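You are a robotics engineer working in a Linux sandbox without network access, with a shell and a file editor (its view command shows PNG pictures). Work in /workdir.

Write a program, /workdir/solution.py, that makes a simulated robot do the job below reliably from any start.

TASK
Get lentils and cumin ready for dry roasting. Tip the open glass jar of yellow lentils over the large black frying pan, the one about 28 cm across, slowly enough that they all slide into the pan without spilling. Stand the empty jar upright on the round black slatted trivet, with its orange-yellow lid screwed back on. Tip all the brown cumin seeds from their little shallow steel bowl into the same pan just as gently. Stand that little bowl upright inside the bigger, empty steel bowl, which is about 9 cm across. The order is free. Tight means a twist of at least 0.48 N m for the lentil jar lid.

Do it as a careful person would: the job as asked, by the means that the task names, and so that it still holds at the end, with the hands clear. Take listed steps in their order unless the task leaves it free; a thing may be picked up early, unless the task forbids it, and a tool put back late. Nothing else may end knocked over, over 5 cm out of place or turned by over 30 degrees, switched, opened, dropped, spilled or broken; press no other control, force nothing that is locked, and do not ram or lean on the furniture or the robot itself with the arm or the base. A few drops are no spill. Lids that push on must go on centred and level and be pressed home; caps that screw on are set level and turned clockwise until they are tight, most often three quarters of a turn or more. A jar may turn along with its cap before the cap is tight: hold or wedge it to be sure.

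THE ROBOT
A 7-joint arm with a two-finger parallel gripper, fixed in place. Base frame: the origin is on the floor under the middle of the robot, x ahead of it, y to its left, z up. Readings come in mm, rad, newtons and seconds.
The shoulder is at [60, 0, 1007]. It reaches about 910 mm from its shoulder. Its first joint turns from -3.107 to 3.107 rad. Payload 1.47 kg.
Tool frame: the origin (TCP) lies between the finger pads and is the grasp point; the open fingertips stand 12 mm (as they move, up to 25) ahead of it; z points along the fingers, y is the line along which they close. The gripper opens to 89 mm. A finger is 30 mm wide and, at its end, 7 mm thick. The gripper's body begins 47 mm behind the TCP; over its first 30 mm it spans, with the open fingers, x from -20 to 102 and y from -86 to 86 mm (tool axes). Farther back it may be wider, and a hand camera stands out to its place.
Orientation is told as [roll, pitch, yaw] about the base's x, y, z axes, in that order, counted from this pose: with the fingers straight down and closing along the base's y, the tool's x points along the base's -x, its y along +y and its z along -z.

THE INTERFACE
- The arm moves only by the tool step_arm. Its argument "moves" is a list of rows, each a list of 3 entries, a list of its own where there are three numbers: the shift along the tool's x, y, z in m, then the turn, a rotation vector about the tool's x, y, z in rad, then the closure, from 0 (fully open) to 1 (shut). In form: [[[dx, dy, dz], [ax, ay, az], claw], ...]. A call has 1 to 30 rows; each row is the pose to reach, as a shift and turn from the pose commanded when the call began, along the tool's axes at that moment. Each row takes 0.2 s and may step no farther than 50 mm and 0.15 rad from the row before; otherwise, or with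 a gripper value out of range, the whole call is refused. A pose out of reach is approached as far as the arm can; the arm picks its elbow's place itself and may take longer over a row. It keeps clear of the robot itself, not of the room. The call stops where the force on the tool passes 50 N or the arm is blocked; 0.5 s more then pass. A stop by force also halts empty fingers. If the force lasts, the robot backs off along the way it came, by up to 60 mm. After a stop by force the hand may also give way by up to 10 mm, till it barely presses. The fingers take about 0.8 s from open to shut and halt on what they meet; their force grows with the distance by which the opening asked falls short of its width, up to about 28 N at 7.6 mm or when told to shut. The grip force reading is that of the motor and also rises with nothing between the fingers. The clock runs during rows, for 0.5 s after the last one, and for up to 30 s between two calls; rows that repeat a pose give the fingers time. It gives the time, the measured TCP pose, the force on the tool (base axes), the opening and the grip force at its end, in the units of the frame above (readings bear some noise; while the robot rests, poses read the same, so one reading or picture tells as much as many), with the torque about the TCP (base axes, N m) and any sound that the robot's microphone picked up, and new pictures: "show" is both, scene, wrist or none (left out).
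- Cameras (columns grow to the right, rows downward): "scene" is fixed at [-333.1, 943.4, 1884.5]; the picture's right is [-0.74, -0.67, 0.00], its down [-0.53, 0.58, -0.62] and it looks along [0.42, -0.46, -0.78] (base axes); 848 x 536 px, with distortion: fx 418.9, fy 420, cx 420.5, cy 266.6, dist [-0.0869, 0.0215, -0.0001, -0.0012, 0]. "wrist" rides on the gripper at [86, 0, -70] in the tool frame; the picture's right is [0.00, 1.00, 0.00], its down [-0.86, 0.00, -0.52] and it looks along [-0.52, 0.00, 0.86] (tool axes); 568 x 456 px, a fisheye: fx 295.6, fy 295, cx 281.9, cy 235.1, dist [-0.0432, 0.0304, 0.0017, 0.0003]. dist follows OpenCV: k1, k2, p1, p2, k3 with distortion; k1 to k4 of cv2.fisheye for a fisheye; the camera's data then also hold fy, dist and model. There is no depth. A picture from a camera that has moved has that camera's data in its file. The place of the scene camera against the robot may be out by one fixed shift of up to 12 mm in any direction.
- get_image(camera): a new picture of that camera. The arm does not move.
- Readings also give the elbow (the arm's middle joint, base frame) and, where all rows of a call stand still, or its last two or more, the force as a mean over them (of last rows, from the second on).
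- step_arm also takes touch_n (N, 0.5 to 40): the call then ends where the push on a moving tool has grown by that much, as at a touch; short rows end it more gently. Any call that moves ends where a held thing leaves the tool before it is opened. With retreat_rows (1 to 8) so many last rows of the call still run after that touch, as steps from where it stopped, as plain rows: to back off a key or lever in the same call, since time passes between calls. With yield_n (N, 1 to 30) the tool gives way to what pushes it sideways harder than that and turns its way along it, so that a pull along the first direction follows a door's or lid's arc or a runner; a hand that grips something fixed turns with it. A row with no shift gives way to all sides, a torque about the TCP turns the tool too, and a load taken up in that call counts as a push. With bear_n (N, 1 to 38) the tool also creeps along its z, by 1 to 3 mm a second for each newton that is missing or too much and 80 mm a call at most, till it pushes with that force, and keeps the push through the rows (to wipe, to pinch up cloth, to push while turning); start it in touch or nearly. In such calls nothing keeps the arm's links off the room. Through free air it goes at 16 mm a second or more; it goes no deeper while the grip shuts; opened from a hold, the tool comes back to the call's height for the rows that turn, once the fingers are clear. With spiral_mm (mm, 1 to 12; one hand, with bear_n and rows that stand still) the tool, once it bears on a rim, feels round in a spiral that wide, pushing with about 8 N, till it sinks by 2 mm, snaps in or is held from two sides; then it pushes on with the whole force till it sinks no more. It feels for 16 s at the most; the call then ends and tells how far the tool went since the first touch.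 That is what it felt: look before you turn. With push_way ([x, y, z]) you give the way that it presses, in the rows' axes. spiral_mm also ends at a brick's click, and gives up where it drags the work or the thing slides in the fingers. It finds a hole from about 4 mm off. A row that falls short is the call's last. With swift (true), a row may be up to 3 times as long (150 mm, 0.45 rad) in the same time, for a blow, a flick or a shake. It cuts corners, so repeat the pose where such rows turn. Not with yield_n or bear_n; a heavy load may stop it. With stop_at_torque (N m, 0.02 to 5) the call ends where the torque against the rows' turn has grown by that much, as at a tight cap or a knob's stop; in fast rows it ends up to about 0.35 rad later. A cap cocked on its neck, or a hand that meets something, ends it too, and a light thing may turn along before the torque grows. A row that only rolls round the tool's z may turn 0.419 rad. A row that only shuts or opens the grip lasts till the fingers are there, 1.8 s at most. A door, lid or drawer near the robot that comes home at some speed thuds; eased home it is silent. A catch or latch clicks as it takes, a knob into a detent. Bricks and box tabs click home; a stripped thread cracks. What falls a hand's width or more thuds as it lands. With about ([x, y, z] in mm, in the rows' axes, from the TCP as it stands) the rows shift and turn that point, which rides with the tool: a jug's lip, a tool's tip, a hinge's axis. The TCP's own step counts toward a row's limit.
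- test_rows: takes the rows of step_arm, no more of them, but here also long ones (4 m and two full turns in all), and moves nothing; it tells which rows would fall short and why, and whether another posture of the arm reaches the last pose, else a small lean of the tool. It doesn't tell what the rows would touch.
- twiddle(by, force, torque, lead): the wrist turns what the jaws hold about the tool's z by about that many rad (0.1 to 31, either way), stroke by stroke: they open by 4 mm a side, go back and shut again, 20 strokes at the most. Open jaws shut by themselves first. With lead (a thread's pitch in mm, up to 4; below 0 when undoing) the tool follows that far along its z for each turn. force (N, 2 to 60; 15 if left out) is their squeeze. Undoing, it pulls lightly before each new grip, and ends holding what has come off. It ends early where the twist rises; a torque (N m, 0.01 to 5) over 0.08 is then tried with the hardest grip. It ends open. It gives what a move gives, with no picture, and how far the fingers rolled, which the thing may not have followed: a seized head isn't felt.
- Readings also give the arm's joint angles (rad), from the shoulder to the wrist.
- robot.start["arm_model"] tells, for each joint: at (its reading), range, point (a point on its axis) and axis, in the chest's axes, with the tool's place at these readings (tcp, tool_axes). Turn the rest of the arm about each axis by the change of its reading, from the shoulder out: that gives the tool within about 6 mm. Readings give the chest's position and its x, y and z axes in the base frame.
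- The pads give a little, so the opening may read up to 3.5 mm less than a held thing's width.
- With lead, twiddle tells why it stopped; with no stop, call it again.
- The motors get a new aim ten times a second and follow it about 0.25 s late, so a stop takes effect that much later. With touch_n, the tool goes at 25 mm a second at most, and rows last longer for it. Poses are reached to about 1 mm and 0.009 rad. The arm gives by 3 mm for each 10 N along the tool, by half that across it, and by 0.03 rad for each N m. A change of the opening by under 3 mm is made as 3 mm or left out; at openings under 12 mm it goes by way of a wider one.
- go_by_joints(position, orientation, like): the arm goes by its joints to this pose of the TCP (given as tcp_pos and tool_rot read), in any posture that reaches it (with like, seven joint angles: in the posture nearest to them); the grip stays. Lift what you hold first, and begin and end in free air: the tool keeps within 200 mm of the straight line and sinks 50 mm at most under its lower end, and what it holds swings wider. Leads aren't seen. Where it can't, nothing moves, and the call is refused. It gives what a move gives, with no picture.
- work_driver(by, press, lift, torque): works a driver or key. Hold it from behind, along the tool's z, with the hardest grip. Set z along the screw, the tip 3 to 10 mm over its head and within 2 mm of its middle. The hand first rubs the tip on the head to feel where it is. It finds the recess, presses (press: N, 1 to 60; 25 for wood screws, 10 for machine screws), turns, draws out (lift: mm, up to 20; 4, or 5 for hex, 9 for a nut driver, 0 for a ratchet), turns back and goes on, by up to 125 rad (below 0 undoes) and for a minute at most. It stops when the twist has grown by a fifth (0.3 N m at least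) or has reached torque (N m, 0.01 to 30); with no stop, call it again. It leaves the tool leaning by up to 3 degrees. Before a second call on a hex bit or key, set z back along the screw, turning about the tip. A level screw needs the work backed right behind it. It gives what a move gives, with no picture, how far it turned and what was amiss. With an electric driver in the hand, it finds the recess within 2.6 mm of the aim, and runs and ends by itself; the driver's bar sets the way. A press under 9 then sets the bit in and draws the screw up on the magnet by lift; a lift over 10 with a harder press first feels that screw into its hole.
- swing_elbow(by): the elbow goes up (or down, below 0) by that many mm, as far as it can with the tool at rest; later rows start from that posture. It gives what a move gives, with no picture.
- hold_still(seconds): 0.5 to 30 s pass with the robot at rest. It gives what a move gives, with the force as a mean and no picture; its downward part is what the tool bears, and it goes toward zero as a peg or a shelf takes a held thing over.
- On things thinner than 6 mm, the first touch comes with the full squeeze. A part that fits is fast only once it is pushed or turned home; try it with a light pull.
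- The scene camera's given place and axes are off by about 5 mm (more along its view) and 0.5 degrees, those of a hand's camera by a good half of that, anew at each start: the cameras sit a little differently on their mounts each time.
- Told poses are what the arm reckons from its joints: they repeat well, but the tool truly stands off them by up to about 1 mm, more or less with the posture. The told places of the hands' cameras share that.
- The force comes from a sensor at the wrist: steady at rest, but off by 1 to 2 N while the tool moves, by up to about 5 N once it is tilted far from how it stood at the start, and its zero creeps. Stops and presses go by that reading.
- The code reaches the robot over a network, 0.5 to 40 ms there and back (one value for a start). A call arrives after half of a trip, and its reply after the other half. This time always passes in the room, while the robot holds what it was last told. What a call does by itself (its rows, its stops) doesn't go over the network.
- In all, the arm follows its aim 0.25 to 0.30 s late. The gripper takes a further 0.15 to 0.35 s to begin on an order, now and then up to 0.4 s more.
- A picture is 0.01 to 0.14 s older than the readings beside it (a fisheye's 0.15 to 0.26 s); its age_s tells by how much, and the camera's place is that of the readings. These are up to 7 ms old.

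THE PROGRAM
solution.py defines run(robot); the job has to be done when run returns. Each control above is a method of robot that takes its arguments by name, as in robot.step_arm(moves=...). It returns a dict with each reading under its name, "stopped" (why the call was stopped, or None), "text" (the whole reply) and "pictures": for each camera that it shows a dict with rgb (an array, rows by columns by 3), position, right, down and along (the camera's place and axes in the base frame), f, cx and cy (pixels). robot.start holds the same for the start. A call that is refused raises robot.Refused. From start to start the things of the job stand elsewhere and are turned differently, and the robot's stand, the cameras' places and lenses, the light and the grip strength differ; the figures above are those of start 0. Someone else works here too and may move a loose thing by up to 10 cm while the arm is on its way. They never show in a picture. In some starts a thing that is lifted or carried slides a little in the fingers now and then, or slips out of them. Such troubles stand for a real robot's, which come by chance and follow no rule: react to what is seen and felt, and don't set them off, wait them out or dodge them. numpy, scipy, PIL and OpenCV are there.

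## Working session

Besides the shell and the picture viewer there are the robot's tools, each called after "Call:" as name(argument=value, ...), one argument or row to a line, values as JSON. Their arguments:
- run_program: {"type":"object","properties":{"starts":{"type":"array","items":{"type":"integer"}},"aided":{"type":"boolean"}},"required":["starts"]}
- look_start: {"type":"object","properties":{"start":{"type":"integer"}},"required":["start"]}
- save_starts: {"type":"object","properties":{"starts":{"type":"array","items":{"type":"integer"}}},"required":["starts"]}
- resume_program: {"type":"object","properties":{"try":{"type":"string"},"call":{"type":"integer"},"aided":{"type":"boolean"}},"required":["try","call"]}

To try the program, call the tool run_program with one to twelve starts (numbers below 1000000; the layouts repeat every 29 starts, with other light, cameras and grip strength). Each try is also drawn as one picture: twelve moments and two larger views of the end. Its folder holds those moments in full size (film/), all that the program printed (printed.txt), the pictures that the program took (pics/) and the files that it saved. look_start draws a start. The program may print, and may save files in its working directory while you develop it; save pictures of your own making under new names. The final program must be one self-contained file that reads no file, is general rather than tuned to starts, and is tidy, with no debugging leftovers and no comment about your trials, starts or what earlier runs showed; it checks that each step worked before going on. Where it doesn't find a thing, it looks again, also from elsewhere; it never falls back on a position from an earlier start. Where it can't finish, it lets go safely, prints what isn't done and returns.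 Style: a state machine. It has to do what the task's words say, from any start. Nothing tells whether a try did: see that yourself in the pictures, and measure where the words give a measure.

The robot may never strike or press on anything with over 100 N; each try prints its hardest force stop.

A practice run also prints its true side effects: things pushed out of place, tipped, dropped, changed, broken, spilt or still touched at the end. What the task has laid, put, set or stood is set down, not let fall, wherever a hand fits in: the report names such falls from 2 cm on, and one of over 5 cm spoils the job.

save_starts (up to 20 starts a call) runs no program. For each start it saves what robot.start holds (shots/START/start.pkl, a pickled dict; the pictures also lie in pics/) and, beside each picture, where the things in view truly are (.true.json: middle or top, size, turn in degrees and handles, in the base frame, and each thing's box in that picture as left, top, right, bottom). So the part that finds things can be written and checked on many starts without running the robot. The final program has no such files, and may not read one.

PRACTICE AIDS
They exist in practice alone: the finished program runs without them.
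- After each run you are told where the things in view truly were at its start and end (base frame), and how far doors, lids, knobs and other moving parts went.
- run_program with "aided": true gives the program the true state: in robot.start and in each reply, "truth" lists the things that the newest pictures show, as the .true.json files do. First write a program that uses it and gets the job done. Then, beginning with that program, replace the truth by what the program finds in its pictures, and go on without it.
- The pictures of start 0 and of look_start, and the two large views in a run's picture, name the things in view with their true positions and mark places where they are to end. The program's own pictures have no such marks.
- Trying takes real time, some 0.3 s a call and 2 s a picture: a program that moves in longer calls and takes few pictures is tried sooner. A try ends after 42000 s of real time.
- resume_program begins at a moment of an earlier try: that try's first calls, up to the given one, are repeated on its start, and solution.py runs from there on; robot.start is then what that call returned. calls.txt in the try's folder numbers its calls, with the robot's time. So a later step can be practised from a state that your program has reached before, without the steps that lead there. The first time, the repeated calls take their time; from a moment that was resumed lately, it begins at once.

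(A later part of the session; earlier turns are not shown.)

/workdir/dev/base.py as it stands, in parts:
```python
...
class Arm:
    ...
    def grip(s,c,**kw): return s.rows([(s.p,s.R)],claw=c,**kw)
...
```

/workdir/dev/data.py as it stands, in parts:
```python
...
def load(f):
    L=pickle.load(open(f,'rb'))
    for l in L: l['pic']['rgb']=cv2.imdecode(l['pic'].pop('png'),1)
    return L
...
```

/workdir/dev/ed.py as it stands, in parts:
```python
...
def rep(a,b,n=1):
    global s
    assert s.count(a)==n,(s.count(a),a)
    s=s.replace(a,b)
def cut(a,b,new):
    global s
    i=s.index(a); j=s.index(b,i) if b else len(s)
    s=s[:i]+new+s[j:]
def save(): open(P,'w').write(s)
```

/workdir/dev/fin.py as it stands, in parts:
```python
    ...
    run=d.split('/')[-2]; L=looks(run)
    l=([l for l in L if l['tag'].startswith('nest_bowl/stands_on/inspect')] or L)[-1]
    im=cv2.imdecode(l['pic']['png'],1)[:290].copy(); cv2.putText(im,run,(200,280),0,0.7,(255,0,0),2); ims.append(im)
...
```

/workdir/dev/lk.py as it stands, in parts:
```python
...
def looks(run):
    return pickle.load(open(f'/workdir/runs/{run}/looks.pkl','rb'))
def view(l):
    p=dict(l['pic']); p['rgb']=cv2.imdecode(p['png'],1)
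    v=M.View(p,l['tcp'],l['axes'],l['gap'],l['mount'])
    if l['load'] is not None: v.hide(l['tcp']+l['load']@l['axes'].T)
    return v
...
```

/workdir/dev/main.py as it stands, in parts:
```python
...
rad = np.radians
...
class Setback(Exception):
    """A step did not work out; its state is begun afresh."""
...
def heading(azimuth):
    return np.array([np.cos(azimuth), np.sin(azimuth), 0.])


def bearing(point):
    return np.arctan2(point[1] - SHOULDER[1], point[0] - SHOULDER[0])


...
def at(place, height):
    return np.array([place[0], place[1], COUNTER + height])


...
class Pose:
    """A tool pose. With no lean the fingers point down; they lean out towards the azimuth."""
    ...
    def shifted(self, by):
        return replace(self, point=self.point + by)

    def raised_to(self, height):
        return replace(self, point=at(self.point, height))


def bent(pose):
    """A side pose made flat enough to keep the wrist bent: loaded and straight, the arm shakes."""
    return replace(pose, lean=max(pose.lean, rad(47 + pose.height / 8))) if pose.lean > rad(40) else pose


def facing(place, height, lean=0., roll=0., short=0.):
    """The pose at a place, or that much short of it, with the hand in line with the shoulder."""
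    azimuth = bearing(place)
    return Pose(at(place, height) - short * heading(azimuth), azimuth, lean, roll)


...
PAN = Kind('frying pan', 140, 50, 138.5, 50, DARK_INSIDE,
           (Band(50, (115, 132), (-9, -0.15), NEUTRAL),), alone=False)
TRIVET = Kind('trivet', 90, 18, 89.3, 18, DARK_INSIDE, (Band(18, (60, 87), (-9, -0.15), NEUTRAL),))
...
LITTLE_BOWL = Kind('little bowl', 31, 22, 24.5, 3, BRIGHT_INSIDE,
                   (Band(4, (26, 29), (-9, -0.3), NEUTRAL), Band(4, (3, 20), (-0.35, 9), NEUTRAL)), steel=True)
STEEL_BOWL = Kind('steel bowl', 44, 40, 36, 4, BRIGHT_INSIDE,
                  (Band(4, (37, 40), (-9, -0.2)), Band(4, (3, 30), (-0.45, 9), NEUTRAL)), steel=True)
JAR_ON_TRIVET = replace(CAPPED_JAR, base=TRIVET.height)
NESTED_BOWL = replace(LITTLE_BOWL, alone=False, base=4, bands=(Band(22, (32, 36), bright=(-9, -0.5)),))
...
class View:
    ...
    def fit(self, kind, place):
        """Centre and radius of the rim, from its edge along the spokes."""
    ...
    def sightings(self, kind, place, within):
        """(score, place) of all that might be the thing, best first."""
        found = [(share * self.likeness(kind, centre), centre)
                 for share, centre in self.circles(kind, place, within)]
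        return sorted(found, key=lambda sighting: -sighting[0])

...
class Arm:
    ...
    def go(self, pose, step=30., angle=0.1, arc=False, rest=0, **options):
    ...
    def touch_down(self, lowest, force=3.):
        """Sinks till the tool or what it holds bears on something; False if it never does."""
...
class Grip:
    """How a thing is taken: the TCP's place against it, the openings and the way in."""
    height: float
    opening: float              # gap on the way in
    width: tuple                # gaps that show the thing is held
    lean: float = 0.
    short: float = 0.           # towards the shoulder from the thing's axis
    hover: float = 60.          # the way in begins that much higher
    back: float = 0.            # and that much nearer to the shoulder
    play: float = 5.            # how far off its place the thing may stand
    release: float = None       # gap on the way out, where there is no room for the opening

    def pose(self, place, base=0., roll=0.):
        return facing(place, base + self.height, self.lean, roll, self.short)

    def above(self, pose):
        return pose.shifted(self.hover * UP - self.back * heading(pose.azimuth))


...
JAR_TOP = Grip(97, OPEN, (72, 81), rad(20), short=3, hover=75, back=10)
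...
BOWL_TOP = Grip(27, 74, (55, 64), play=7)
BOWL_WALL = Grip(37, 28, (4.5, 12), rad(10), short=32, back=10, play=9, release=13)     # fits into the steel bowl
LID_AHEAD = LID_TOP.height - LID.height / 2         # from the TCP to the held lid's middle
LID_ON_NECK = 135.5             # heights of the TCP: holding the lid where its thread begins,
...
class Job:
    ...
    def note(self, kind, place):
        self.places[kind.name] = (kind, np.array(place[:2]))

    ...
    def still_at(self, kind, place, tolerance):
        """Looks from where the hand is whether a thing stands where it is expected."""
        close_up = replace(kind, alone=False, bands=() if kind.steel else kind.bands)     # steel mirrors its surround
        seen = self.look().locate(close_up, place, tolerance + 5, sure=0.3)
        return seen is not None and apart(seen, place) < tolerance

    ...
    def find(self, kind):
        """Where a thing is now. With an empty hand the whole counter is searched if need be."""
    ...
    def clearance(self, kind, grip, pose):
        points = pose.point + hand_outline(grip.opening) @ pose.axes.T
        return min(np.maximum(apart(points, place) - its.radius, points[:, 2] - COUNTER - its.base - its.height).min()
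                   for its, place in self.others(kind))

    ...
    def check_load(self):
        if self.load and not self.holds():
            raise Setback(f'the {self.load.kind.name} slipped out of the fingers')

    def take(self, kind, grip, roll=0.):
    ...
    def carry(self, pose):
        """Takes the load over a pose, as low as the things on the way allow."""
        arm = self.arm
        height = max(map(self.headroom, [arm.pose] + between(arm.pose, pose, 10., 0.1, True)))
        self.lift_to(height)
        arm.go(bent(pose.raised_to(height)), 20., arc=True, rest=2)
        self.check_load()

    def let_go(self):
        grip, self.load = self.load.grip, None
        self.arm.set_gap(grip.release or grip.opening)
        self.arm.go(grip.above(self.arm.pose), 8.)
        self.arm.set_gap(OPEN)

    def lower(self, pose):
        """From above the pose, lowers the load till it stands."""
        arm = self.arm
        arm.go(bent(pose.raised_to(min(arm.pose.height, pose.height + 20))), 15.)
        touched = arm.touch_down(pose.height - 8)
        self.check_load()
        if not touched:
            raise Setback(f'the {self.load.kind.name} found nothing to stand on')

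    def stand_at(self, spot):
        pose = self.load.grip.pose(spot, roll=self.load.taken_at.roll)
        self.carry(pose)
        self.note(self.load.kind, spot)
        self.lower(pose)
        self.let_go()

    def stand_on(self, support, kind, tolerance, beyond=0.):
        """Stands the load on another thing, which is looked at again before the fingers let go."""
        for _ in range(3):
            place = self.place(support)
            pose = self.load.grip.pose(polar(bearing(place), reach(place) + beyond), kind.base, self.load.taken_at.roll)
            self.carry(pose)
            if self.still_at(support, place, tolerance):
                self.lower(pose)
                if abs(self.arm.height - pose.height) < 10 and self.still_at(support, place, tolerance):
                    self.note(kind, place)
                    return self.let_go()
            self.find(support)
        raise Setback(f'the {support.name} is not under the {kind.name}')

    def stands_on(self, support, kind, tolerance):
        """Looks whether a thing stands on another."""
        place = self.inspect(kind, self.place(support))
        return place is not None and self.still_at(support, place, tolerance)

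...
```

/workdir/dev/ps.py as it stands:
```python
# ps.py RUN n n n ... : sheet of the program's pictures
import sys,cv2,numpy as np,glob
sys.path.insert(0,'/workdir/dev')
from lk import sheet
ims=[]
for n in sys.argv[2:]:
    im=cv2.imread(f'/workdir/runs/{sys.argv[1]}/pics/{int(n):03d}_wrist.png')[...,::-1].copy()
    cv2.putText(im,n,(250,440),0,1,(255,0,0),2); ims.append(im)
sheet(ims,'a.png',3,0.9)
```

```bash
cd /workdir; cat -n dev/main.py | sed -n 760,1100p; cat dev/x23.py; cat dev/hook.py; cat dev/ed.py; cat dev/tr.sh
```

```text
   760	            self.carry(pose)
   761	            if self.still_at(support, place, tolerance):
   762	                self.lower(pose)
   763	                if abs(self.arm.height - pose.height) < 10 and self.still_at(support, place, tolerance):
   764	                    self.note(kind, place)
   765	                    return self.let_go()
   766	            self.find(support)
   767	        raise Setback(f'the {support.name} is not under the {kind.name}')
   768	
   769	    def stands_on(self, support, kind, tolerance):
   770	        """Looks whether a thing stands on another."""
   771	        place = self.inspect(kind, self.place(support))
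   772	        return place is not None and self.still_at(support, place, tolerance)
   773	
   774	    def shift(self, kind, top_grip, side_grip):
   775	        """Moves a thing, low over the counter, to where it can be worked on."""
   776	        place, spot = self.place(kind), self.free_spot(kind, side_grip)
   777	        self.take(kind, top_grip, 0. if top_grip.lean else self.best_roll(kind, top_grip, place))
   778	        self.stand_at(spot)
   779	
   780	    def pour(self, tipping, emptied):
   781	        """Tips the load over the pan, once the pan is seen to be under it."""
   782	        arm, lean = self.arm, self.load.grip.lean
   783	
   784	        def over_pan(height, lean, roll, short):
   785	            pose = bent(facing(self.place(PAN), height, lean, roll, short))
   786	            return pose.shifted(tipping.aside * heading(pose.azimuth - np.pi / 2))
   787	
   788	        self.carry(over_pan(0, lean, 0, 70))
   789	        for _ in range(3):
   790	            arm.go(over_pan(165, rad(60), tipping.safe, 70), 15., 0.06, rest=2)
   791	            expected, seen = self.place(PAN), self.look().locate(PAN, self.place(PAN), 130)
   792	            if seen is None:
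   793	                break
   794	            if apart(seen, expected) < 15:
   795	                self.check_load()
   796	                self.tipped.append(emptied.name)
   797	                self.load.kind = emptied
   798	                self.note(emptied, self.load.taken_from)
   799	                arm.go(over_pan(150, rad(80), tipping.safe, tipping.short), 10., 0.06)
   800	                arm.go(over_pan(140, rad(82), tipping.safe - rad(35), tipping.short), 5., rad(2))
   801	                arm.go(over_pan(140, rad(84), tipping.last, tipping.short), 5., rad(1.5), rest=8)
   802	                arm.go(over_pan(165, lean, 0, tipping.short), 5., 0.12)
   803	                return self.check_load()
   804	            self.note(PAN, seen)
   805	        raise Setback('the pan is not under the hand')
   806	
   807	    def empty(self, kind, emptied, side_grip, tipping):
   808	        self.take(kind, side_grip)
   809	        self.pour(tipping, emptied)
   810	        self.stand_at(self.free_spot(kind, side_grip))
   811	
   812	    def seat_lid(self):
   813	        """Lowers the held lid onto the neck and returns where that is.
   814	
   815	        Where the lid lands on the rim instead, the torque shows on which side the neck lies.
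   816	        """
   817	        arm = self.arm
   818	        as_taken = (self.look().held_lid(arm.point, arm.axes) + [0, LID_AHEAD, 0]) / 2
   819	        self.lift_to(LID_TOP.height + 30)
   820	        jar, ticks = self.find(JAR), np.arange(-10, 10.1, 0.25)
   821	        spots = jar + np.dstack(np.meshgrid(ticks, ticks)).reshape(-1, 2)
   822	        belief = (1 + apart(spots, jar) ** 2 / 6) ** -3
   823	        for _ in range(14):
   824	            aim = belief @ spots / belief.sum()
   825	            self.travel(facing(aim, TRAVEL))
   826	            slide = self.look().held_lid(arm.point, arm.axes) - as_taken
   827	            slide *= np.abs(slide) > [1.8, 2, 1.6]      # less than that is noise
   828	            middle = np.array([slide[0], 0, LID_AHEAD + slide[1]])
   829	            pose = facing(aim, LID_ON_NECK - LID_AHEAD, lean=-slide[2] / LID.rim)
   830	            pose = pose.shifted(-pose.axes @ middle)
   831	            arm.go(pose.shifted((LID_ON_RIM - LID_ON_NECK + 6) * UP), 10., rest=2)
   832	            free_torque = arm.torque
   833	            if not arm.touch_down(pose.height - 5, 4.):
   834	                raise Setback('the lid did not meet the jar')
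   835	            self.check_load()
   836	            landed = (arm.point + arm.axes @ middle)[:2]
   837	            if arm.height < pose.height + 3.5:
   838	                return landed
   839	            arm.nudge(-2 * UP, rest=2)
   840	            towards = np.cross(UP, arm.torque - free_torque)[:2]
   841	            beyond = (spots - landed) @ towards / (np.linalg.norm(towards) + 1e-6) - 1
   842	            belief *= 0.003 + expit(beyond / (0.2 + 0.1 * apart(spots, landed)))
   843	        raise Setback('the lid does not go onto the neck')
   844	
   845	    def screw_lid(self, neck):
   846	        """Takes the seated lid anew and turns it clockwise, as long as it stays down."""
   847	        arm = self.arm
   848	        arm.set_gap(LID_TOP.opening)
   849	        arm.go(facing(neck, LID_ON_NECK, roll=rad(-150)), angle=0.13, rest=2)
   850	        arm.set_gap(0)
   851	        for _ in range(5):
   852	            if self.holds() and arm.height < LID_ON_NECK + 1.5:
   853	                arm.nudge(rotation=-rad(60) * UP, rows=12, bear_n=12)
   854	        arm.nudge(4 * UP, rows=2)
   855	
   856	    def bear_down(self, free_torque):
   857	        """Brings the push of the palm to PRESS, straight down and even."""
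   858	        arm = self.arm
   859	        for _ in range(20):
   860	            force, torque = arm.force - PRESS * UP, arm.torque - free_torque
   861	            if np.all(np.abs(force) < [2.5, 2.5, 1]) and np.abs(torque[:2]).max() < 0.15:
   862	                break
   863	            arm.nudge(np.clip(force * [0.2, 0.2, 0.4], -9, 5), torque * [0.02, 0.02, 0], rows=5, rest=1)
   864	
   865	    def press_and_twist(self, jar):
   866	        """Twists the lid with the palm, pressing so that the counter holds the jar. Returns the twist."""
   867	        arm, twist = self.arm, 0.
   868	        self.travel(facing(jar, TRAVEL, roll=rad(-120)))
   869	        if not self.still_at(CAPPED_JAR, jar, 4):
   870	            raise Setback('the jar was moved')
   871	        arm.go(arm.pose.raised_to(PALM_ON_LID + 12), 5., rest=3, touch_n=4)
   872	        free_torque = arm.torque
   873	        if not arm.touch_down(PALM_ON_LID - 5, 4.) or arm.height > PALM_ON_LID + 5:
   874	            raise Setback('the lid does not sit on the jar')
   875	        for aim in [TWIST] * 2 + [TIGHT + 0.06] * 8:     # a jar that slides lets less through
   876	            self.bear_down(free_torque)
   877	            before = arm.torque[2] - free_torque[2]
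   878	            arm.nudge(rotation=-rad(18) * UP, rows=24, stop_at_torque=max(aim - before, 0.05))
   879	            reached = 'torque' in (arm.reply['stopped'] or '')
   880	            twist = max(twist, aim if reached else arm.torque[2] - free_torque[2])
   881	            if twist > TIGHT + 0.04:
   882	                break
   883	        home = arm.height < PALM_ON_LID + 2
   884	        arm.nudge(45 * UP, rows=6)
   885	        if not home:
   886	            raise Setback('the lid is not all the way down')
   887	        return twist
   888	
   889	    def put_back(self):
   890	        pose = self.load.taken_at
   891	        self.carry(replace(self.arm.pose, lean=pose.lean, roll=pose.roll))
   892	        self.carry(pose)
   893	        self.note(self.load.kind, self.load.taken_from)
   894	        self.lower(pose)
   895	
   896	    def recover(self):
   897	        """Leaves the hand empty and clear; a load is set down, if possible where it was taken."""
   898	        arm = self.arm
   899	        if self.load:
   900	            try:
   901	                self.check_load()
   902	                self.put_back()
   903	            except Setback:
   904	                if arm.gap > 0.75 * self.load.grip.width[0]:
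   905	                    arm.touch_down(self.load.grip.height - 8)
   906	        arm.set_gap(self.load.grip.opening if self.load else arm.gap + 10)
   907	        self.load = None
   908	        arm.rise(TRAVEL, 10.)
   909	        arm.set_gap(OPEN)
   910	
   911	    # ------------------------------------------------------------ states: each returns the next one
   912	
   913	    def survey(self):
   914	        azimuth = float(np.clip(bearing(self.arm.point), rad(-25), rad(95)))
   915	        if not any(self.arm.unfold(facing(polar(azimuth + by, 420), 310)) for by in (0, -0.4, 0.4, -0.8)):
   916	            raise Setback('the arm cannot turn to the counter')
   917	        views = self.sweep()
   918	        for kind in (LID, JAR, TRIVET, CUMIN, PAN, STEEL_BOWL):
   919	            if self.search(kind, views[:4]) is None:
   920	                self.find(kind)
   921	            if kind is LID:
   922	                self.calibrate()
   923	            views.append(self.view)
   924	        self.map_clutter(views)
   925	        return self.empty_jar
   926	
   927	    def empty_jar(self):
   928	        jar = self.find(JAR)
   929	        if self.view.covered(JAR, jar, 33, 0.35) < 20 and JAR.name in self.tipped:
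   930	            self.done.add('lentils')
   931	            return self.cap_jar
   932	        if self.tipped.count(JAR.name) >= 3:
   933	            return self.cap_jar
   934	        if self.within_grip(JAR, JAR_SIDE, jar, 6):
   935	            self.empty(JAR, JAR, JAR_SIDE, JAR_TIPPING)
   936	        else:
   937	            self.shift(JAR, JAR_TOP, JAR_SIDE)
   938	        return self.empty_jar
   939	
   940	    def cap_jar(self):
   941	        jar, lid = self.find(JAR), self.find(LID)
   942	        roll = self.best_roll(LID, LID_TOP, lid)
   943	        crowded = apart(jar, lid) < 115 and self.clearance(LID, LID_TOP, LID_TOP.pose(lid, roll=roll)) < 8
   944	        if crowded or reach(jar) > 600:
   945	            self.shift(JAR, JAR_TOP, JAR_SIDE)
   946	            return self.cap_jar
   947	        self.take(LID, LID_TOP, roll)
   948	        neck = self.seat_lid()
   949	        del self.places[LID.name]
   950	        self.note(CAPPED_JAR, neck)
   951	        try:
   952	            self.screw_lid(neck)
   953	            self.let_go()
   954	        except Setback:
   955	            self.load = None
   956	            self.recover()
   957	        return self.tighten_lid
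   958	
   959	    def tighten_lid(self):
   960	        twist = self.press_and_twist(self.find(CAPPED_JAR))
   961	        if twist < TIGHT + 0.02:
   962	            raise Setback(f'the lid took only {twist:.2f} N m')
   963	        print(f'The lid took {twist:.2f} N m.')
   964	        self.done.add('lid')
   965	        return self.stand_jar
   966	
   967	    def stand_jar(self):
   968	        if self.stands_on(TRIVET, JAR_ON_TRIVET, 45):
   969	            self.done.add('jar')
   970	            return self.empty_bowl
   971	        self.find(TRIVET)
   972	        self.find(CAPPED_JAR)
   973	        self.take(CAPPED_JAR, JAR_TOP)
   974	        self.stand_on(TRIVET, JAR_ON_TRIVET, 15)
   975	        return self.stand_jar
   976	
   977	    def empty_bowl(self):
   978	        kind = self.places[CUMIN.name][0]
   979	        if kind is NESTED_BOWL:
   980	            return self.nest_bowl
   981	        try:
   982	            bowl = self.find(kind)
   983	        except Setback:     # it looks different full and empty
   984	            kind = CUMIN if kind is LITTLE_BOWL else LITTLE_BOWL
   985	            bowl = self.find(kind)
   986	        if kind.name in self.tipped and kind is LITTLE_BOWL and self.view.covered(kind, bowl, 22, 0.25) < 15:
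   987	            self.done.add('cumin')
   988	            return self.nest_bowl
   989	        if self.tipped.count(kind.name) >= 3:
   990	            return self.nest_bowl
   991	        if self.within_grip(kind, BOWL_SIDE, bowl, 5):
   992	            self.empty(kind, LITTLE_BOWL, BOWL_SIDE, BOWL_TIPPING)
   993	        else:
   994	            self.shift(kind, BOWL_TOP, BOWL_SIDE)
   995	        return self.empty_bowl
   996	
   997	    def nest_bowl(self):
   998	        if self.stands_on(STEEL_BOWL, NESTED_BOWL, 15):
   999	            self.done.add('bowl')
  1000	            return self.review
  1001	        self.find(STEEL_BOWL)
  1002	        bowl = self.find(LITTLE_BOWL)
  1003	        roll = np.copysign(rad(90), bearing(self.place(JAR)) - bearing(bowl))       # the camera away from the jar
  1004	        if self.clearance(LITTLE_BOWL, BOWL_WALL, BOWL_WALL.pose(bowl, roll=roll)) < 2:
  1005	            self.shift(LITTLE_BOWL, BOWL_TOP, BOWL_SIDE)
  1006	        else:
  1007	            self.take(LITTLE_BOWL, BOWL_WALL, roll)
  1008	            self.stand_on(STEEL_BOWL, NESTED_BOWL, 6, beyond=6)     # off centre, to leave room for the outer finger
  1009	        return self.nest_bowl
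  1010	
  1011	    def review(self):
  1012	        if 'jar' in self.done and not self.stands_on(TRIVET, JAR_ON_TRIVET, 45):
  1013	            self.done -= {'jar', 'bowl'}
  1014	            return self.stand_jar
  1015	        return None
  1016	
  1017	    # ------------------------------------------------------------ the state machine
  1018	
  1019	    def run(self):
  1020	        instead = {self.empty_jar: self.empty_bowl, self.cap_jar: self.empty_bowl,
  1021	                   self.tighten_lid: self.stand_jar, self.stand_jar: self.empty_bowl}
  1022	        state, tries = self.survey, {}
  1023	        while state:
  1024	            tries[state] = tries.get(state, 0) + 1
  1025	            if tries[state] > MAX_TRIES:
  1026	                state = instead.get(state)
  1027	                continue
  1028	            try:
  1029	                state = state()
  1030	            except (Setback, self.robot.Refused) as setback:
  1031	                print(f'{state.__name__}: {setback}')
  1032	                with suppress(self.robot.Refused):
  1033	                    self.recover()
  1034	        with suppress(self.robot.Refused):
  1035	            self.arm.rise(300)
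  1036	        left = [words for goal, words in GOALS.items() if goal not in self.done]
  1037	        print(f"Not done: {'; '.join(left)}." if left else 'The job is done.')
  1038	
  1039	
  1040	def run(robot):
  1041	    Job(robot).run()

def run(robot):
    spy=_Spy(robot); job=Job(spy); spy.job=job
    arm=job.arm
    arm.pose=facing(arm.point,arm.height,rad(20))
    for k,p in ((PAN,(-62,698)),(TRIVET,(587,44)),(JAR_ON_TRIVET,(587,44)),(STEEL_BOWL,(189,408)),(LITTLE_BOWL,(278,499))): job.note(k,np.array(p,float))
    job.mount=np.zeros(3)
    try:
        for _ in range(2): print(job.nest_bowl())
    finally: _pickle.dump(spy.looks,open('looks.pkl','wb'))

# ---- development hook
import json as _json, pickle as _pickle, sys as _sys, time as _time
_STD={'time_s','tcp_pos','tool_rot','contact_force','mean force','torque','finger_gap','grip_force','joint angles','elbow','chest position','chest axes','truth',"joints allow a turn about the tool's z of"}
_N={'lentil jar':'jar','lentil jar lid':'lid','cumin bowl':'cumin','steel serving bowl':'steel','trivet':'trivet','frying pan':'pan'}
class _Spy:
    def __init__(s,robot):
        s.r=robot; s.start=robot.start; s.Refused=robot.Refused; s.T={}; s.f=open('trace.txt','w'); s.n=0; s.looks=[]; s.job=None; s.f.write('0 look start %s\n'%s.upd(robot.start))
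    def upd(s,r):
        ch=[]
        for x in r.get('truth',[]) or []:
            n=_N.get(x['name'])
            if not n: continue
            o=s.T.get(n)
            if o is None or np.abs(np.array(o['centre'])-x['centre']).max()>1 or abs(o['tilt']-x['tilt'])>1 or abs((o['yaw']-x['yaw']+180)%360-180)>1:
                ch.append('%s %s y%d t%d'%(n,[int(v) for v in x['centre']],x['yaw'],x['tilt'])); s.T[n]=x
        return '; '.join(ch)
    def __getattr__(s,name):
        def call(**kw):
            r=getattr(s.r,name)(**kw); s.n+=1
            fr=_sys._getframe(1); st=[]
            while fr and fr.f_code.co_name!='run': st.append(fr.f_code.co_name); fr=fr.f_back
            st=[x for x in st if x[0]!='<' and x!='follow'][::-1]
            ex=[l[:160] for l in r['text'].split('\n') if l.split(':')[0] not in _STD and l.strip() and not l.startswith('stopped in row') and name!='get_image']
            ch=s.upd(r)
            if name=='get_image':
                p=dict(r['pictures']['wrist']); p['png']=cv2.imencode('.png',p.pop('rgb'))[1]; j=s.job
                s.looks.append(dict(n=s.n,tag='/'.join(st),pic=p,tcp=j.arm.point,axes=j.arm.axes,gap=j.arm.gap,mount=j.mount.copy(),truth=dict(s.T),load=None if not j.load else j.load.shape,places={k:v[1] for k,v in j.places.items()}))
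                s.f.write('%d look %s %s\n'%(s.n,'/'.join(st),ch))
            else:
                s.f.write('%d %.0fs %s %s F%s T%s g%.1f q%s %s %s | %s\n'%(s.n,r['time_s'],'/'.join(st),[round(v,1) for v in r['tcp_pos']],[round(v,1) for v in r.get('mean force',r['contact_force'])],r['torque'][2],r['finger_gap'],[round(v,1) for v in r['joint angles']],'STOP:'+r['stopped'][:70] if r['stopped'] else '',ex or '',ch))
            s.f.flush()
            return r
        return call
def run(robot):
    spy=_Spy(robot); job=Job(spy); spy.job=job
    try: job.run()
    finally: _pickle.dump(spy.looks,open('looks.pkl','wb'))
P='/workdir/dev/main.py'
s=open(P).read()
def rep(a,b,n=1):
    global s
    assert s.count(a)==n,(s.count(a),a)
    s=s.replace(a,b)
def cut(a,b,new):
    global s
    i=s.index(a); j=s.index(b,i) if b else len(s)
    s=s[:i]+new+s[j:]
def save(): open(P,'w').write(s)
#!/bin/sh
# tr.sh run from to
sed -n "${2:-1},${3:-9999}p" /workdir/runs/$1/trace.txt | sed -E 's/travel\/travel/tr/; s/inspect\/look_down_on/i/; s/STOP:stopped in row [0-9]+: the force on the tool changed by as much as was ask\S*/TOUCH/; s/\/nudge//; s/, /,/g' | cut -c1-${W:-220}
```

```bash
cd /workdir; cat > /tmp/e.py <<'EOF'
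import sys; sys.path.insert(0,'dev')
import ed
from ed import rep,cut,save
rep('''    short: float = 0.           # towards the shoulder from the thing's axis
''','''    short: float = 0.           # towards the shoulder from the thing's axis
    aside: float = 0.           # and to the right of it
''')
rep('''        return facing(place, base + self.height, self.lean, roll, self.short)
''','''        return facing(place, base + self.height, self.lean, roll, self.short, self.aside)
''')
rep('''def facing(place, height, lean=0., roll=0., short=0.):
    """The pose at a place, or that much short of it, with the hand in line with the shoulder."""
    azimuth = bearing(place)
    return Pose(at(place, height) - short * heading(azimuth), azimuth, lean, roll)
''','''def facing(place, height, lean=0., roll=0., short=0., aside=0.):
    """The pose at a place, or short or to the right of it, with the hand in line with the shoulder."""
    azimuth = bearing(place)
    point = at(place, height) - short * heading(azimuth) + aside * heading(azimuth - np.pi / 2)
    return Pose(point, azimuth, lean, roll)
''')
rep('''            pose = bent(facing(self.place(PAN), height, lean, roll, short))
            return pose.shifted(tipping.aside * heading(pose.azimuth - np.pi / 2))
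''','''            return bent(facing(self.place(PAN), height, lean, roll, short, tipping.aside))
''')
rep('''BOWL_WALL = Grip(37, 28, (4.5, 12), rad(10), short=32, back=10, play=9, release=13)     # fits into the steel bowl
''','''BOWL_WALLS = [Grip(37.5, 28, (4.5, 12), aside=aside, play=9, release=13) for aside in (28, -28)]
''')
cut('''    def lower(self, pose):''','''    def stand_at(''','''    def lower(self, pose, slack=20.):
        """From above the pose, lowers the load till it stands; it feels its way over the slack."""
        arm = self.arm
        arm.go(bent(pose.raised_to(min(arm.pose.height, pose.height + slack))), 15.)
        touched = arm.touch_down(pose.height - 8)
        self.check_load()
        if not touched:
            raise Setback(f'the {self.load.kind.name} found nothing to stand on')

''')
cut('''    def stand_on(self''','''    def stands_on(''','''    def stand_on(self, support, kind, grip, tolerance):
        """Stands the load on another thing, once that is seen to be under it."""
        for _ in range(3):
            place = self.place(support)
            pose = grip.pose(place, kind.base)
            self.carry(pose)
            if self.still_at(support, place, tolerance):
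                self.lower(pose, 45.)
                if self.arm.height < pose.height + 14 and (support.steel or self.still_at(support, place, tolerance)):
                    self.note(kind, place)
                    return self.let_go()
            self.find(support)
        raise Setback(f'the {support.name} is not under the {kind.name}')

''')
rep('self.stand_on(TRIVET, JAR_ON_TRIVET, 15)','self.stand_on(TRIVET, JAR_ON_TRIVET, JAR_TOP, 15)')
cut('''        roll = np.copysign(rad(90)''','''        return self.nest_bowl

    def review''','''        grip = max(BOWL_WALLS, key=lambda grip: self.clearance(LITTLE_BOWL, grip, grip.pose(bowl)))
        self.take(LITTLE_BOWL, grip)
        lowered = replace(grip, height=41, aside=np.copysign(21, grip.aside))   # leaves room for the outer finger
        self.stand_on(STEEL_BOWL, NESTED_BOWL, lowered, 12)
''')
save()
EOF
python /tmp/e.py; cat dev/main.py dev/hook.py dev/x23.py > solution.py; ls runs | tail -20; cat runs/048_start202/calls.txt | sed -n 222,236p | cut -c1-200
```

```text
042_start26
042_start27
042_start3
043_start19
044_start16
045_start21
046_start19
047_start16
048_start200
048_start201
048_start202
048_start203
048_start204
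048_start205
048_start206
048_start207
048_start208
048_start209
049_start202
050_start202
222 430.8 s step_arm
223 432.1 s step_arm
224 434.3 s step_arm
225 435.4 s step_arm
226 437.4 s step_arm
227 439.1 s go_by_joints
228 440.5 s step_arm
229 440.5 s get_image
230 442.5 s step_arm
231 442.6 s get_image
232 444.6 s step_arm
233 444.6 s get_image
234 446.4 s step_arm
235 448.2 s step_arm
236 448.2 s get_image
```

Call:
resume_program(
  try="runs/048_start202",
  call=229,
  aided=true,
)

```text
start 202: the program ran to its end; ended at 478 s after 27 calls; force stops 0; side effects: none; picture: runs/051_start202/film.png
truly, at the start (base frame, mm): lentil jar middle [320.0, 230.0, 976.0], turned -44.0 degrees; frying pan middle [-62.0, 698.0, 958.0], turned 135.0 degrees; trivet middle [587.0, 44.0, 924.0], turned 150.0 degrees; cumin bowl middle [286.0, 468.0, 926.0], turned -140.0 degrees; steel serving bowl middle [189.0, 408.0, 935.0], turned -64.0 degrees; lentil jar lid middle [261.0, 332.0, 922.0], turned -45.0 degrees; garam masala cup middle [579.0, 366.0, 937.0], turned -45.0 degrees; ground coriander cup middle [576.0, 430.0, 937.0], turned -45.0 degrees; measuring teaspoon middle [453.0, 494.0, 917.0], turned -107.0 degrees; salt cup middle [635.0, 336.0, 937.0], turned -45.0 degrees; quarter teaspoon middle [411.0, 523.0, 916.0], turned -113.0 degrees; spare spice cup middle [633.0, 400.0, 937.0], turned -45.0 degrees; round spice box middle [633.0, 400.0, 943.0], turned -45.0 degrees; peppercorns cup middle [630.0, 464.0, 937.0], turned -45.0 degrees; turmeric cup middle [689.0, 370.0, 937.0], turned -45.0 degrees
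truly, at the end (base frame, mm): lentil jar middle [587.0, 45.0, 994.0], turned -132.0 degrees; frying pan middle [-62.0, 698.0, 958.0], turned 135.0 degrees; trivet middle [587.0, 44.0, 924.0], turned 150.0 degrees; cumin bowl middle [182.0, 406.0, 930.0], turned -120.0 degrees; steel serving bowl middle [189.0, 407.0, 935.0], turned -64.0 degrees; dried chilli middle [288.0, 597.0, 922.0], turned -31.0 degrees; quarter teaspoon middle [411.0, 523.0, 916.0], turned -113.0 degrees; chilli plate middle [300.0, 633.0, 923.0], turned -45.0 degrees; dried chilli middle [331.0, 627.0, 922.0], turned 73.0 degrees; measuring teaspoon middle [453.0, 494.0, 917.0], turned -107.0 degrees; dried chilli middle [278.0, 663.0, 922.0], turned 35.0 degrees; dried chilli middle [300.0, 646.0, 923.0], turned -149.0 degrees; garam masala cup middle [579.0, 366.0, 937.0], turned -45.0 degrees; ground coriander cup middle [576.0, 430.0, 937.0], turned -45.0 degrees
<bound method Job.nest_bowl of <<run_path>.Job object at 0x7f72e6feda90>>
<bound method Job.review of <<run_path>.Job object at 0x7f72e6feda90>>
```

```bash
cd /workdir; sh dev/tr.sh 051_start202; ls runs/051_start202/pics
```

```text
0 look start jar [587,45,994] y-132 t0; pan [-62,698,958] y135 t0; trivet [587,44,924] y150 t0; cumin [279,500,926] y-137 t0; steel [188,408,935] y-64 t0
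1 442s nest_bowl/stands_on/i/travel/go [172.1,353.7,1094.0] F[0.2,-0.5,0.1] T0.01 g88.8 q[1.2,-0.6,0.1,2.4,0.1,1.1,-0.0]   | 
2 look nest_bowl/stands_on/i/look 
3 444s nest_bowl/find/i/travel/go [171.2,354.0,1090.3] F[0.4,-0.1,0.2] T0.04 g88.8 q[1.2,-0.7,0.1,2.4,0.1,1.1,-0.1]   | 
4 look nest_bowl/find/i/look 
5 446s nest_bowl/find/i/travel/go [255.7,447.1,1088.9] F[0.7,0.0,0.4] T0.03 g88.8 q[1.1,-0.2,0.1,2.1,0.0,1.0,-0.0]   | 
6 look nest_bowl/find/i/look 
7 448s nest_bowl/take/travel/go [302.7,485.9,1090.4] F[0.5,-0.2,0.2] T0.0 g88.8 q[1.1,0.2,0.0,1.4,-0.0,1.5,-0.1]   | 
8 450s nest_bowl/take/travel/go [301.8,485.8,1012.0] F[0.4,-0.1,0.1] T0.0 g88.8 q[1.1,0.2,0.1,1.6,-0.0,1.3,-0.0]   | 
9 look nest_bowl/take/still_at/look 
10 451s nest_bowl/take/set_gap [301.8,485.8,1012.2] F[0.4,-0.3,0.4] T-0.01 g27.5 q[1.1,0.2,0.1,1.6,-0.0,1.3,-0.0]   | 
11 454s nest_bowl/take/go [302.0,485.6,952.7] F[0.6,-0.1,0.4] T0.0 g27.5 q[1.1,0.3,0.1,1.8,-0.0,1.1,-0.0]   | 
12 456s nest_bowl/take/set_gap [301.5,485.7,954.4] F[0.2,-0.3,1.7] T0.03 g8.3 q[1.1,0.3,0.1,1.8,-0.0,1.1,-0.0]   | cumin [277,496,926] y-128 t2
13 457s nest_bowl/take [301.6,485.7,954.4] F[-0.1,-0.5,2.8] T0.02 g8.3 q[1.1,0.3,0.1,1.8,-0.0,1.1,-0.0]   | 
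14 459s nest_bowl/stand_on/carry/lift_to/go [301.7,485.7,1008.5] F[0.3,-0.1,-0.1] T0.0 g7.7 q[1.1,0.2,0.1,1.6,-0.0,1.3,-0.0]   | cumin [279,496,977] y-128 t11
15 462s nest_bowl/stand_on/carry/go [207.1,398.5,1009.6] F[0.4,-0.1,0.0] T0.0 g7.7 q[1.1,-0.2,0.1,2.1,0.0,1.2,-0.1]   | cumin [183,406,978] y-121 t10
16 look nest_bowl/stand_on/still_at/look 
17 462s nest_bowl/stand_on/lower/go [206.1,398.3,1005.3] F[0.5,0.0,0.0] T0.01 g7.7 q[1.1,-0.2,0.1,2.1,0.0,1.2,-0.1]   | cumin [182,406,973] y-121 t11
18 464s nest_bowl/stand_on/lower/touch_down [206.1,398.2,1005.3] F[0.3,-0.1,0.0] T0.0 g7.7 q[1.1,-0.2,0.1,2.1,0.0,1.2,-0.1]   | 
19 468s nest_bowl/stand_on/lower/touch_down [205.7,399.3,965.4] F[0.6,-0.2,0.5] T0.01 g7.7 q[1.1,-0.1,0.1,2.2,0.0,1.1,-0.1] TOUCH  | cumin [182,407,933] y-121 t11
20 470s nest_bowl/stand_on/lower/touch_down [205.8,399.4,965.2] F[0.6,-0.2,2.3] T0.0 g7.7 q[1.1,-0.1,0.1,2.2,0.0,1.1,-0.1]   | 
21 471s nest_bowl/stand_on/let_go/set_gap [205.7,399.0,964.3] F[0.6,-0.2,1.2] T-0.01 g12.5 q[1.1,-0.1,0.1,2.2,0.0,1.1,-0.1]   | cumin [182,406,930] y-120 t0
22 473s nest_bowl/stand_on/let_go/go [206.2,398.5,1024.4] F[0.3,-0.1,0.4] T-0.01 g12.5 q[1.1,-0.2,0.1,2.1,0.0,1.3,-0.1]   | 
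23 474s nest_bowl/stand_on/let_go/set_gap [206.2,398.6,1024.4] F[0.4,-0.1,0.3] T-0.01 g88.8 q[1.1,-0.2,0.1,2.1,0.0,1.3,-0.1]   | 
24 476s nest_bowl/stands_on/i/travel/rise [205.8,398.8,1090.3] F[0.7,0.4,-0.1] T0.0 g88.8 q[1.1,-0.2,0.1,1.9,0.0,1.4,-0.1]   | 
25 478s nest_bowl/stands_on/i/travel/go [169.9,351.1,1092.6] F[0.3,-0.1,0.3] T0.01 g88.8 q[1.1,-0.7,0.1,2.4,0.1,1.1,-0.1]   | 
26 look nest_bowl/stands_on/i/look 
27 look nest_bowl/stands_on/still_at/look 
270_wrist.json
270_wrist.png
272_wrist.json
272_wrist.png
274_wrist.json
274_wrist.png
276_wrist.json
276_wrist.png
279_wrist.json
279_wrist.png
286_wrist.json
286_wrist.png
297_wrist.json
297_wrist.png
298_wrist.json
298_wrist.png
```

View /workdir/runs/051_start202/film.png

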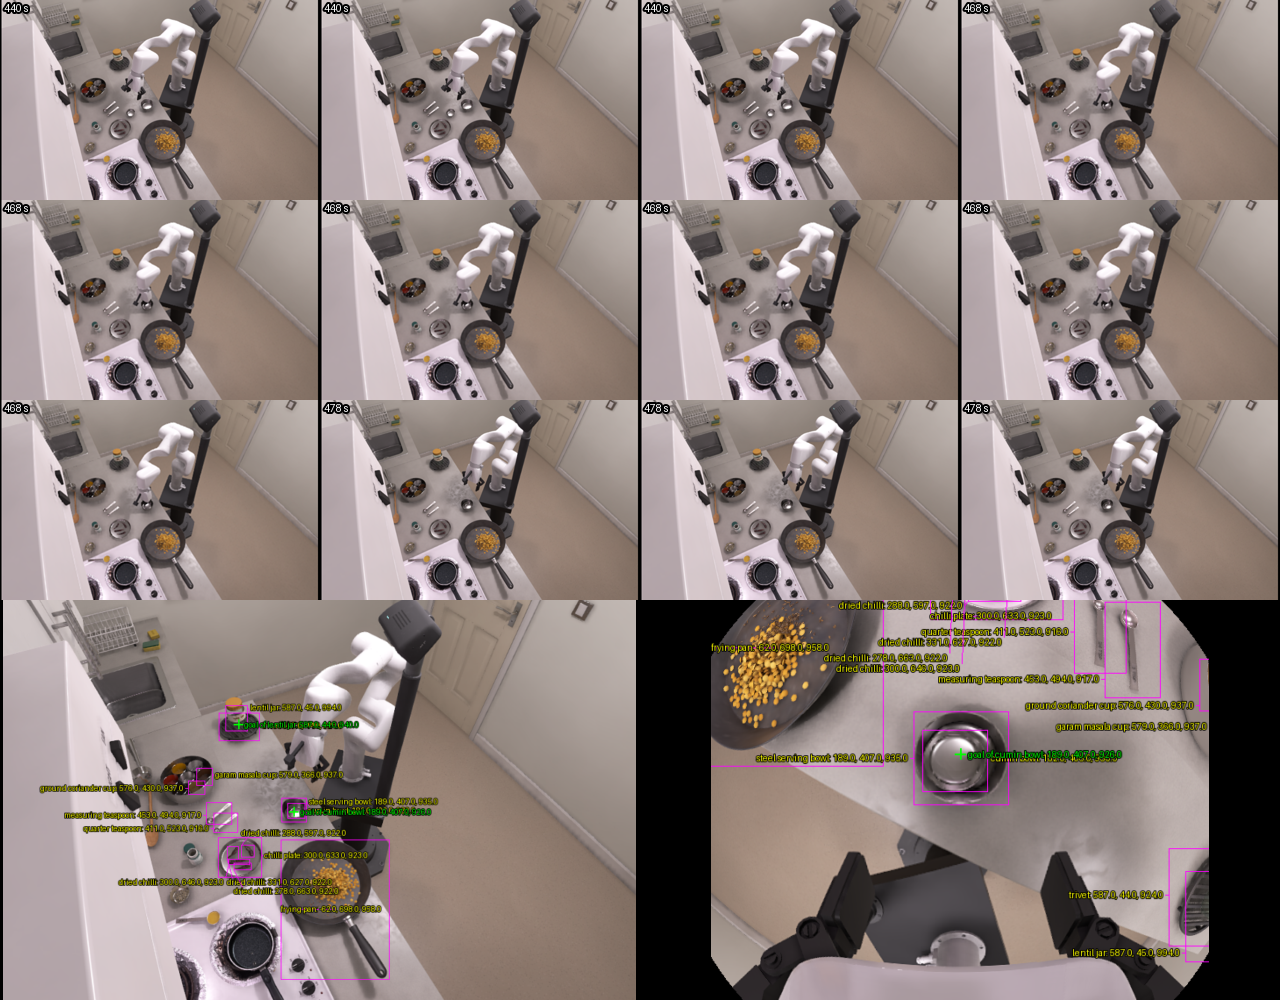

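```bash
cd /workdir; cat dev/lk.py; sed -i 's/replace(grip, height=41, aside/replace(grip, height=45, aside/; s/self.arm.height < pose.height + 14 and/self.arm.height < pose.height + 12 and/' dev/main.py; python dev/ps.py 051_start202 279 286 297
```

```text
import sys,pickle,importlib.util,numpy as np,cv2
sys.path.insert(0,'/workdir/dev')
import main as M
def looks(run):
    return pickle.load(open(f'/workdir/runs/{run}/looks.pkl','rb'))
def view(l):
    p=dict(l['pic']); p['rgb']=cv2.imdecode(p['png'],1)
    v=M.View(p,l['tcp'],l['axes'],l['gap'],l['mount'])
    if l['load'] is not None: v.hide(l['tcp']+l['load']@l['axes'].T)
    return v
def get(run,n): return [l for l in looks(run) if l['n']==n][0]
def draw(v,circles=(),mask=True):
    im=v.picture['rgb'].copy()
    if mask:
        cs,_=cv2.findContours(v.clear.copy(),cv2.RETR_LIST,cv2.CHAIN_APPROX_NONE); cv2.drawContours(im,cs,-1,(0,255,255),1)
    for k,pl,col in circles:
        for x,y in v.pixels(M.rings(pl,k.base+k.rim_height,k.rim))[0][::2]: cv2.circle(im,(int(round(x)),int(round(y))),1,col,-1)
    return im
def sheet(ims,out,cols=3,scale=1):
    ims=[cv2.resize(i,None,fx=scale,fy=scale,interpolation=cv2.INTER_AREA if scale<1 else cv2.INTER_CUBIC) for i in ims]
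    while len(ims)%cols: ims.append(np.zeros_like(ims[0]))
    cv2.imwrite('/workdir/view/'+out,np.vstack([np.hstack(ims[i:i+cols]) for i in range(0,len(ims),cols)])[...,::-1])
def pic(run,n,gap=89.,mount=(0,0,0)):
    import json
    p=json.load(open(f'/workdir/runs/{run}/pics/{n:03d}_wrist.json'))
    for k in ('position','right','down','along'): p[k]=np.array(p[k])
    p['rgb']=cv2.imread(f'/workdir/runs/{run}/pics/{n:03d}_wrist.png')[...,::-1].copy()
    C=np.column_stack([p['right'],p['down'],p['along']]); c,s=np.cos(np.radians(31.1)),np.sin(np.radians(31.1))
    tool=C@np.column_stack([[0,1,0],[-c,0,-s],[-s,0,c]]).T
    return M.View(p,p['position']-tool@M.CAMERA,tool,gap,np.array(mount,float))
```

View /workdir/view/a.png

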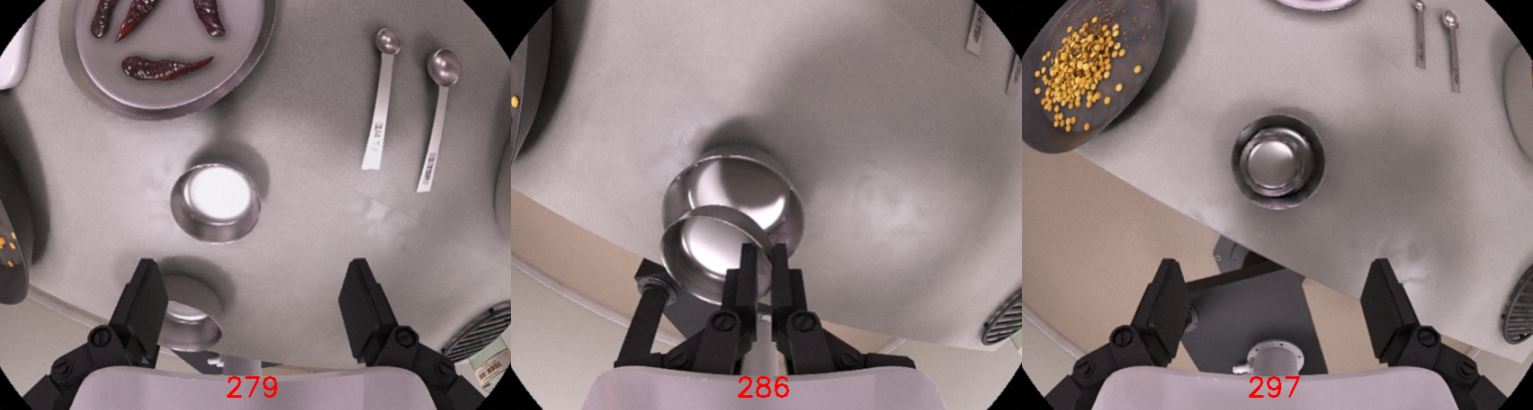

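```bash
cd /workdir; cat > /tmp/s.py <<'EOF'
import sys; sys.path.insert(0,'dev')
from lk import *
from dataclasses import replace
for run in sys.argv[1:]:
  for l in looks(run):
    t=l['tag']
    if 'nest_bowl' not in t or 'sweep' in t: continue
    v=view(l); T=l['truth']; st=np.array(T['steel']['centre'][:2],float); cu=np.array(T['cumin']['centre'][:2],float)
    def sh(k,pl,true,w):
        s=v.sightings(k,pl,w)[:2]
        return [(round(a,2),(v.fit(k,b)[0]-true).round(1).tolist()) for a,b in s]
    if 'stands_on/inspect' in t: print(run,l['n'],'nested?',T['cumin']['centre'],sh(M.NESTED_BOWL,st,cu,135))
    elif 'take/still' in t: print(run,l['n'],'hover',sh(replace(M.LITTLE_BOWL,alone=False,bands=()),cu,cu,14))
    elif 'still_at' in t: print(run,l['n'],t,sh(replace(M.STEEL_BOWL,alone=False,bands=()),st,st,17))
EOF
python /tmp/s.py 051_start202
```

```text
051_start202 2 nested? [279.0, 500.0, 926.0] [(np.float32(0.15), [-6.1, -6.5]), (np.float32(0.14), [-6.2, -6.5])]
051_start202 9 hover [(np.float32(0.59), [1.9, 0.2])]
051_start202 16 nest_bowl/stand_on/still_at/look [(np.float32(0.59), [-1.3, -2.3]), (np.float32(0.47), [2.1, 1.4])]
051_start202 26 nested? [182.0, 406.0, 930.0] [(np.float32(0.66), [-1.7, -2.5]), (np.float32(0.5), [4.0, -2.6])]
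051_start202 27 nest_bowl/stands_on/still_at/look [(np.float32(0.65), [-2.2, -3.6]), (np.float32(0.57), [-0.5, -3.2])]
```

```bash
cd /workdir; cat dev/mk.sh; sh dev/mk.sh; tail -5 solution.py; awk 'length>120{print FILENAME": "FNR}' dev/main.py; python -m pyflakes dev/main.py 2>&1 | head; cat dev/fin.py
```

```text
#!/bin/sh
cd /workdir; cat dev/main.py dev/hook.py > solution.py; python -c "import solution" && echo ok
ok
        return call
def run(robot):
    spy=_Spy(robot); job=Job(spy); spy.job=job
    try: job.run()
    finally: _pickle.dump(spy.looks,open('looks.pkl','wb'))
python3.13: No module named pyflakes
# fin.py PREFIX : sheet of the last look at the steel bowl / pan for each start of a run
import sys,glob; sys.path.insert(0,'/workdir/dev')
from lk import *
ims=[]
for d in sorted(glob.glob(f'/workdir/runs/{sys.argv[1]}_start*/looks.pkl')):
    run=d.split('/')[-2]; L=looks(run)
    l=([l for l in L if l['tag'].startswith('nest_bowl/stands_on/inspect')] or L)[-1]
    im=cv2.imdecode(l['pic']['png'],1)[:290].copy(); cv2.putText(im,run,(200,280),0,0.7,(255,0,0),2); ims.append(im)
sheet(ims,'a.png',3,0.9)
```

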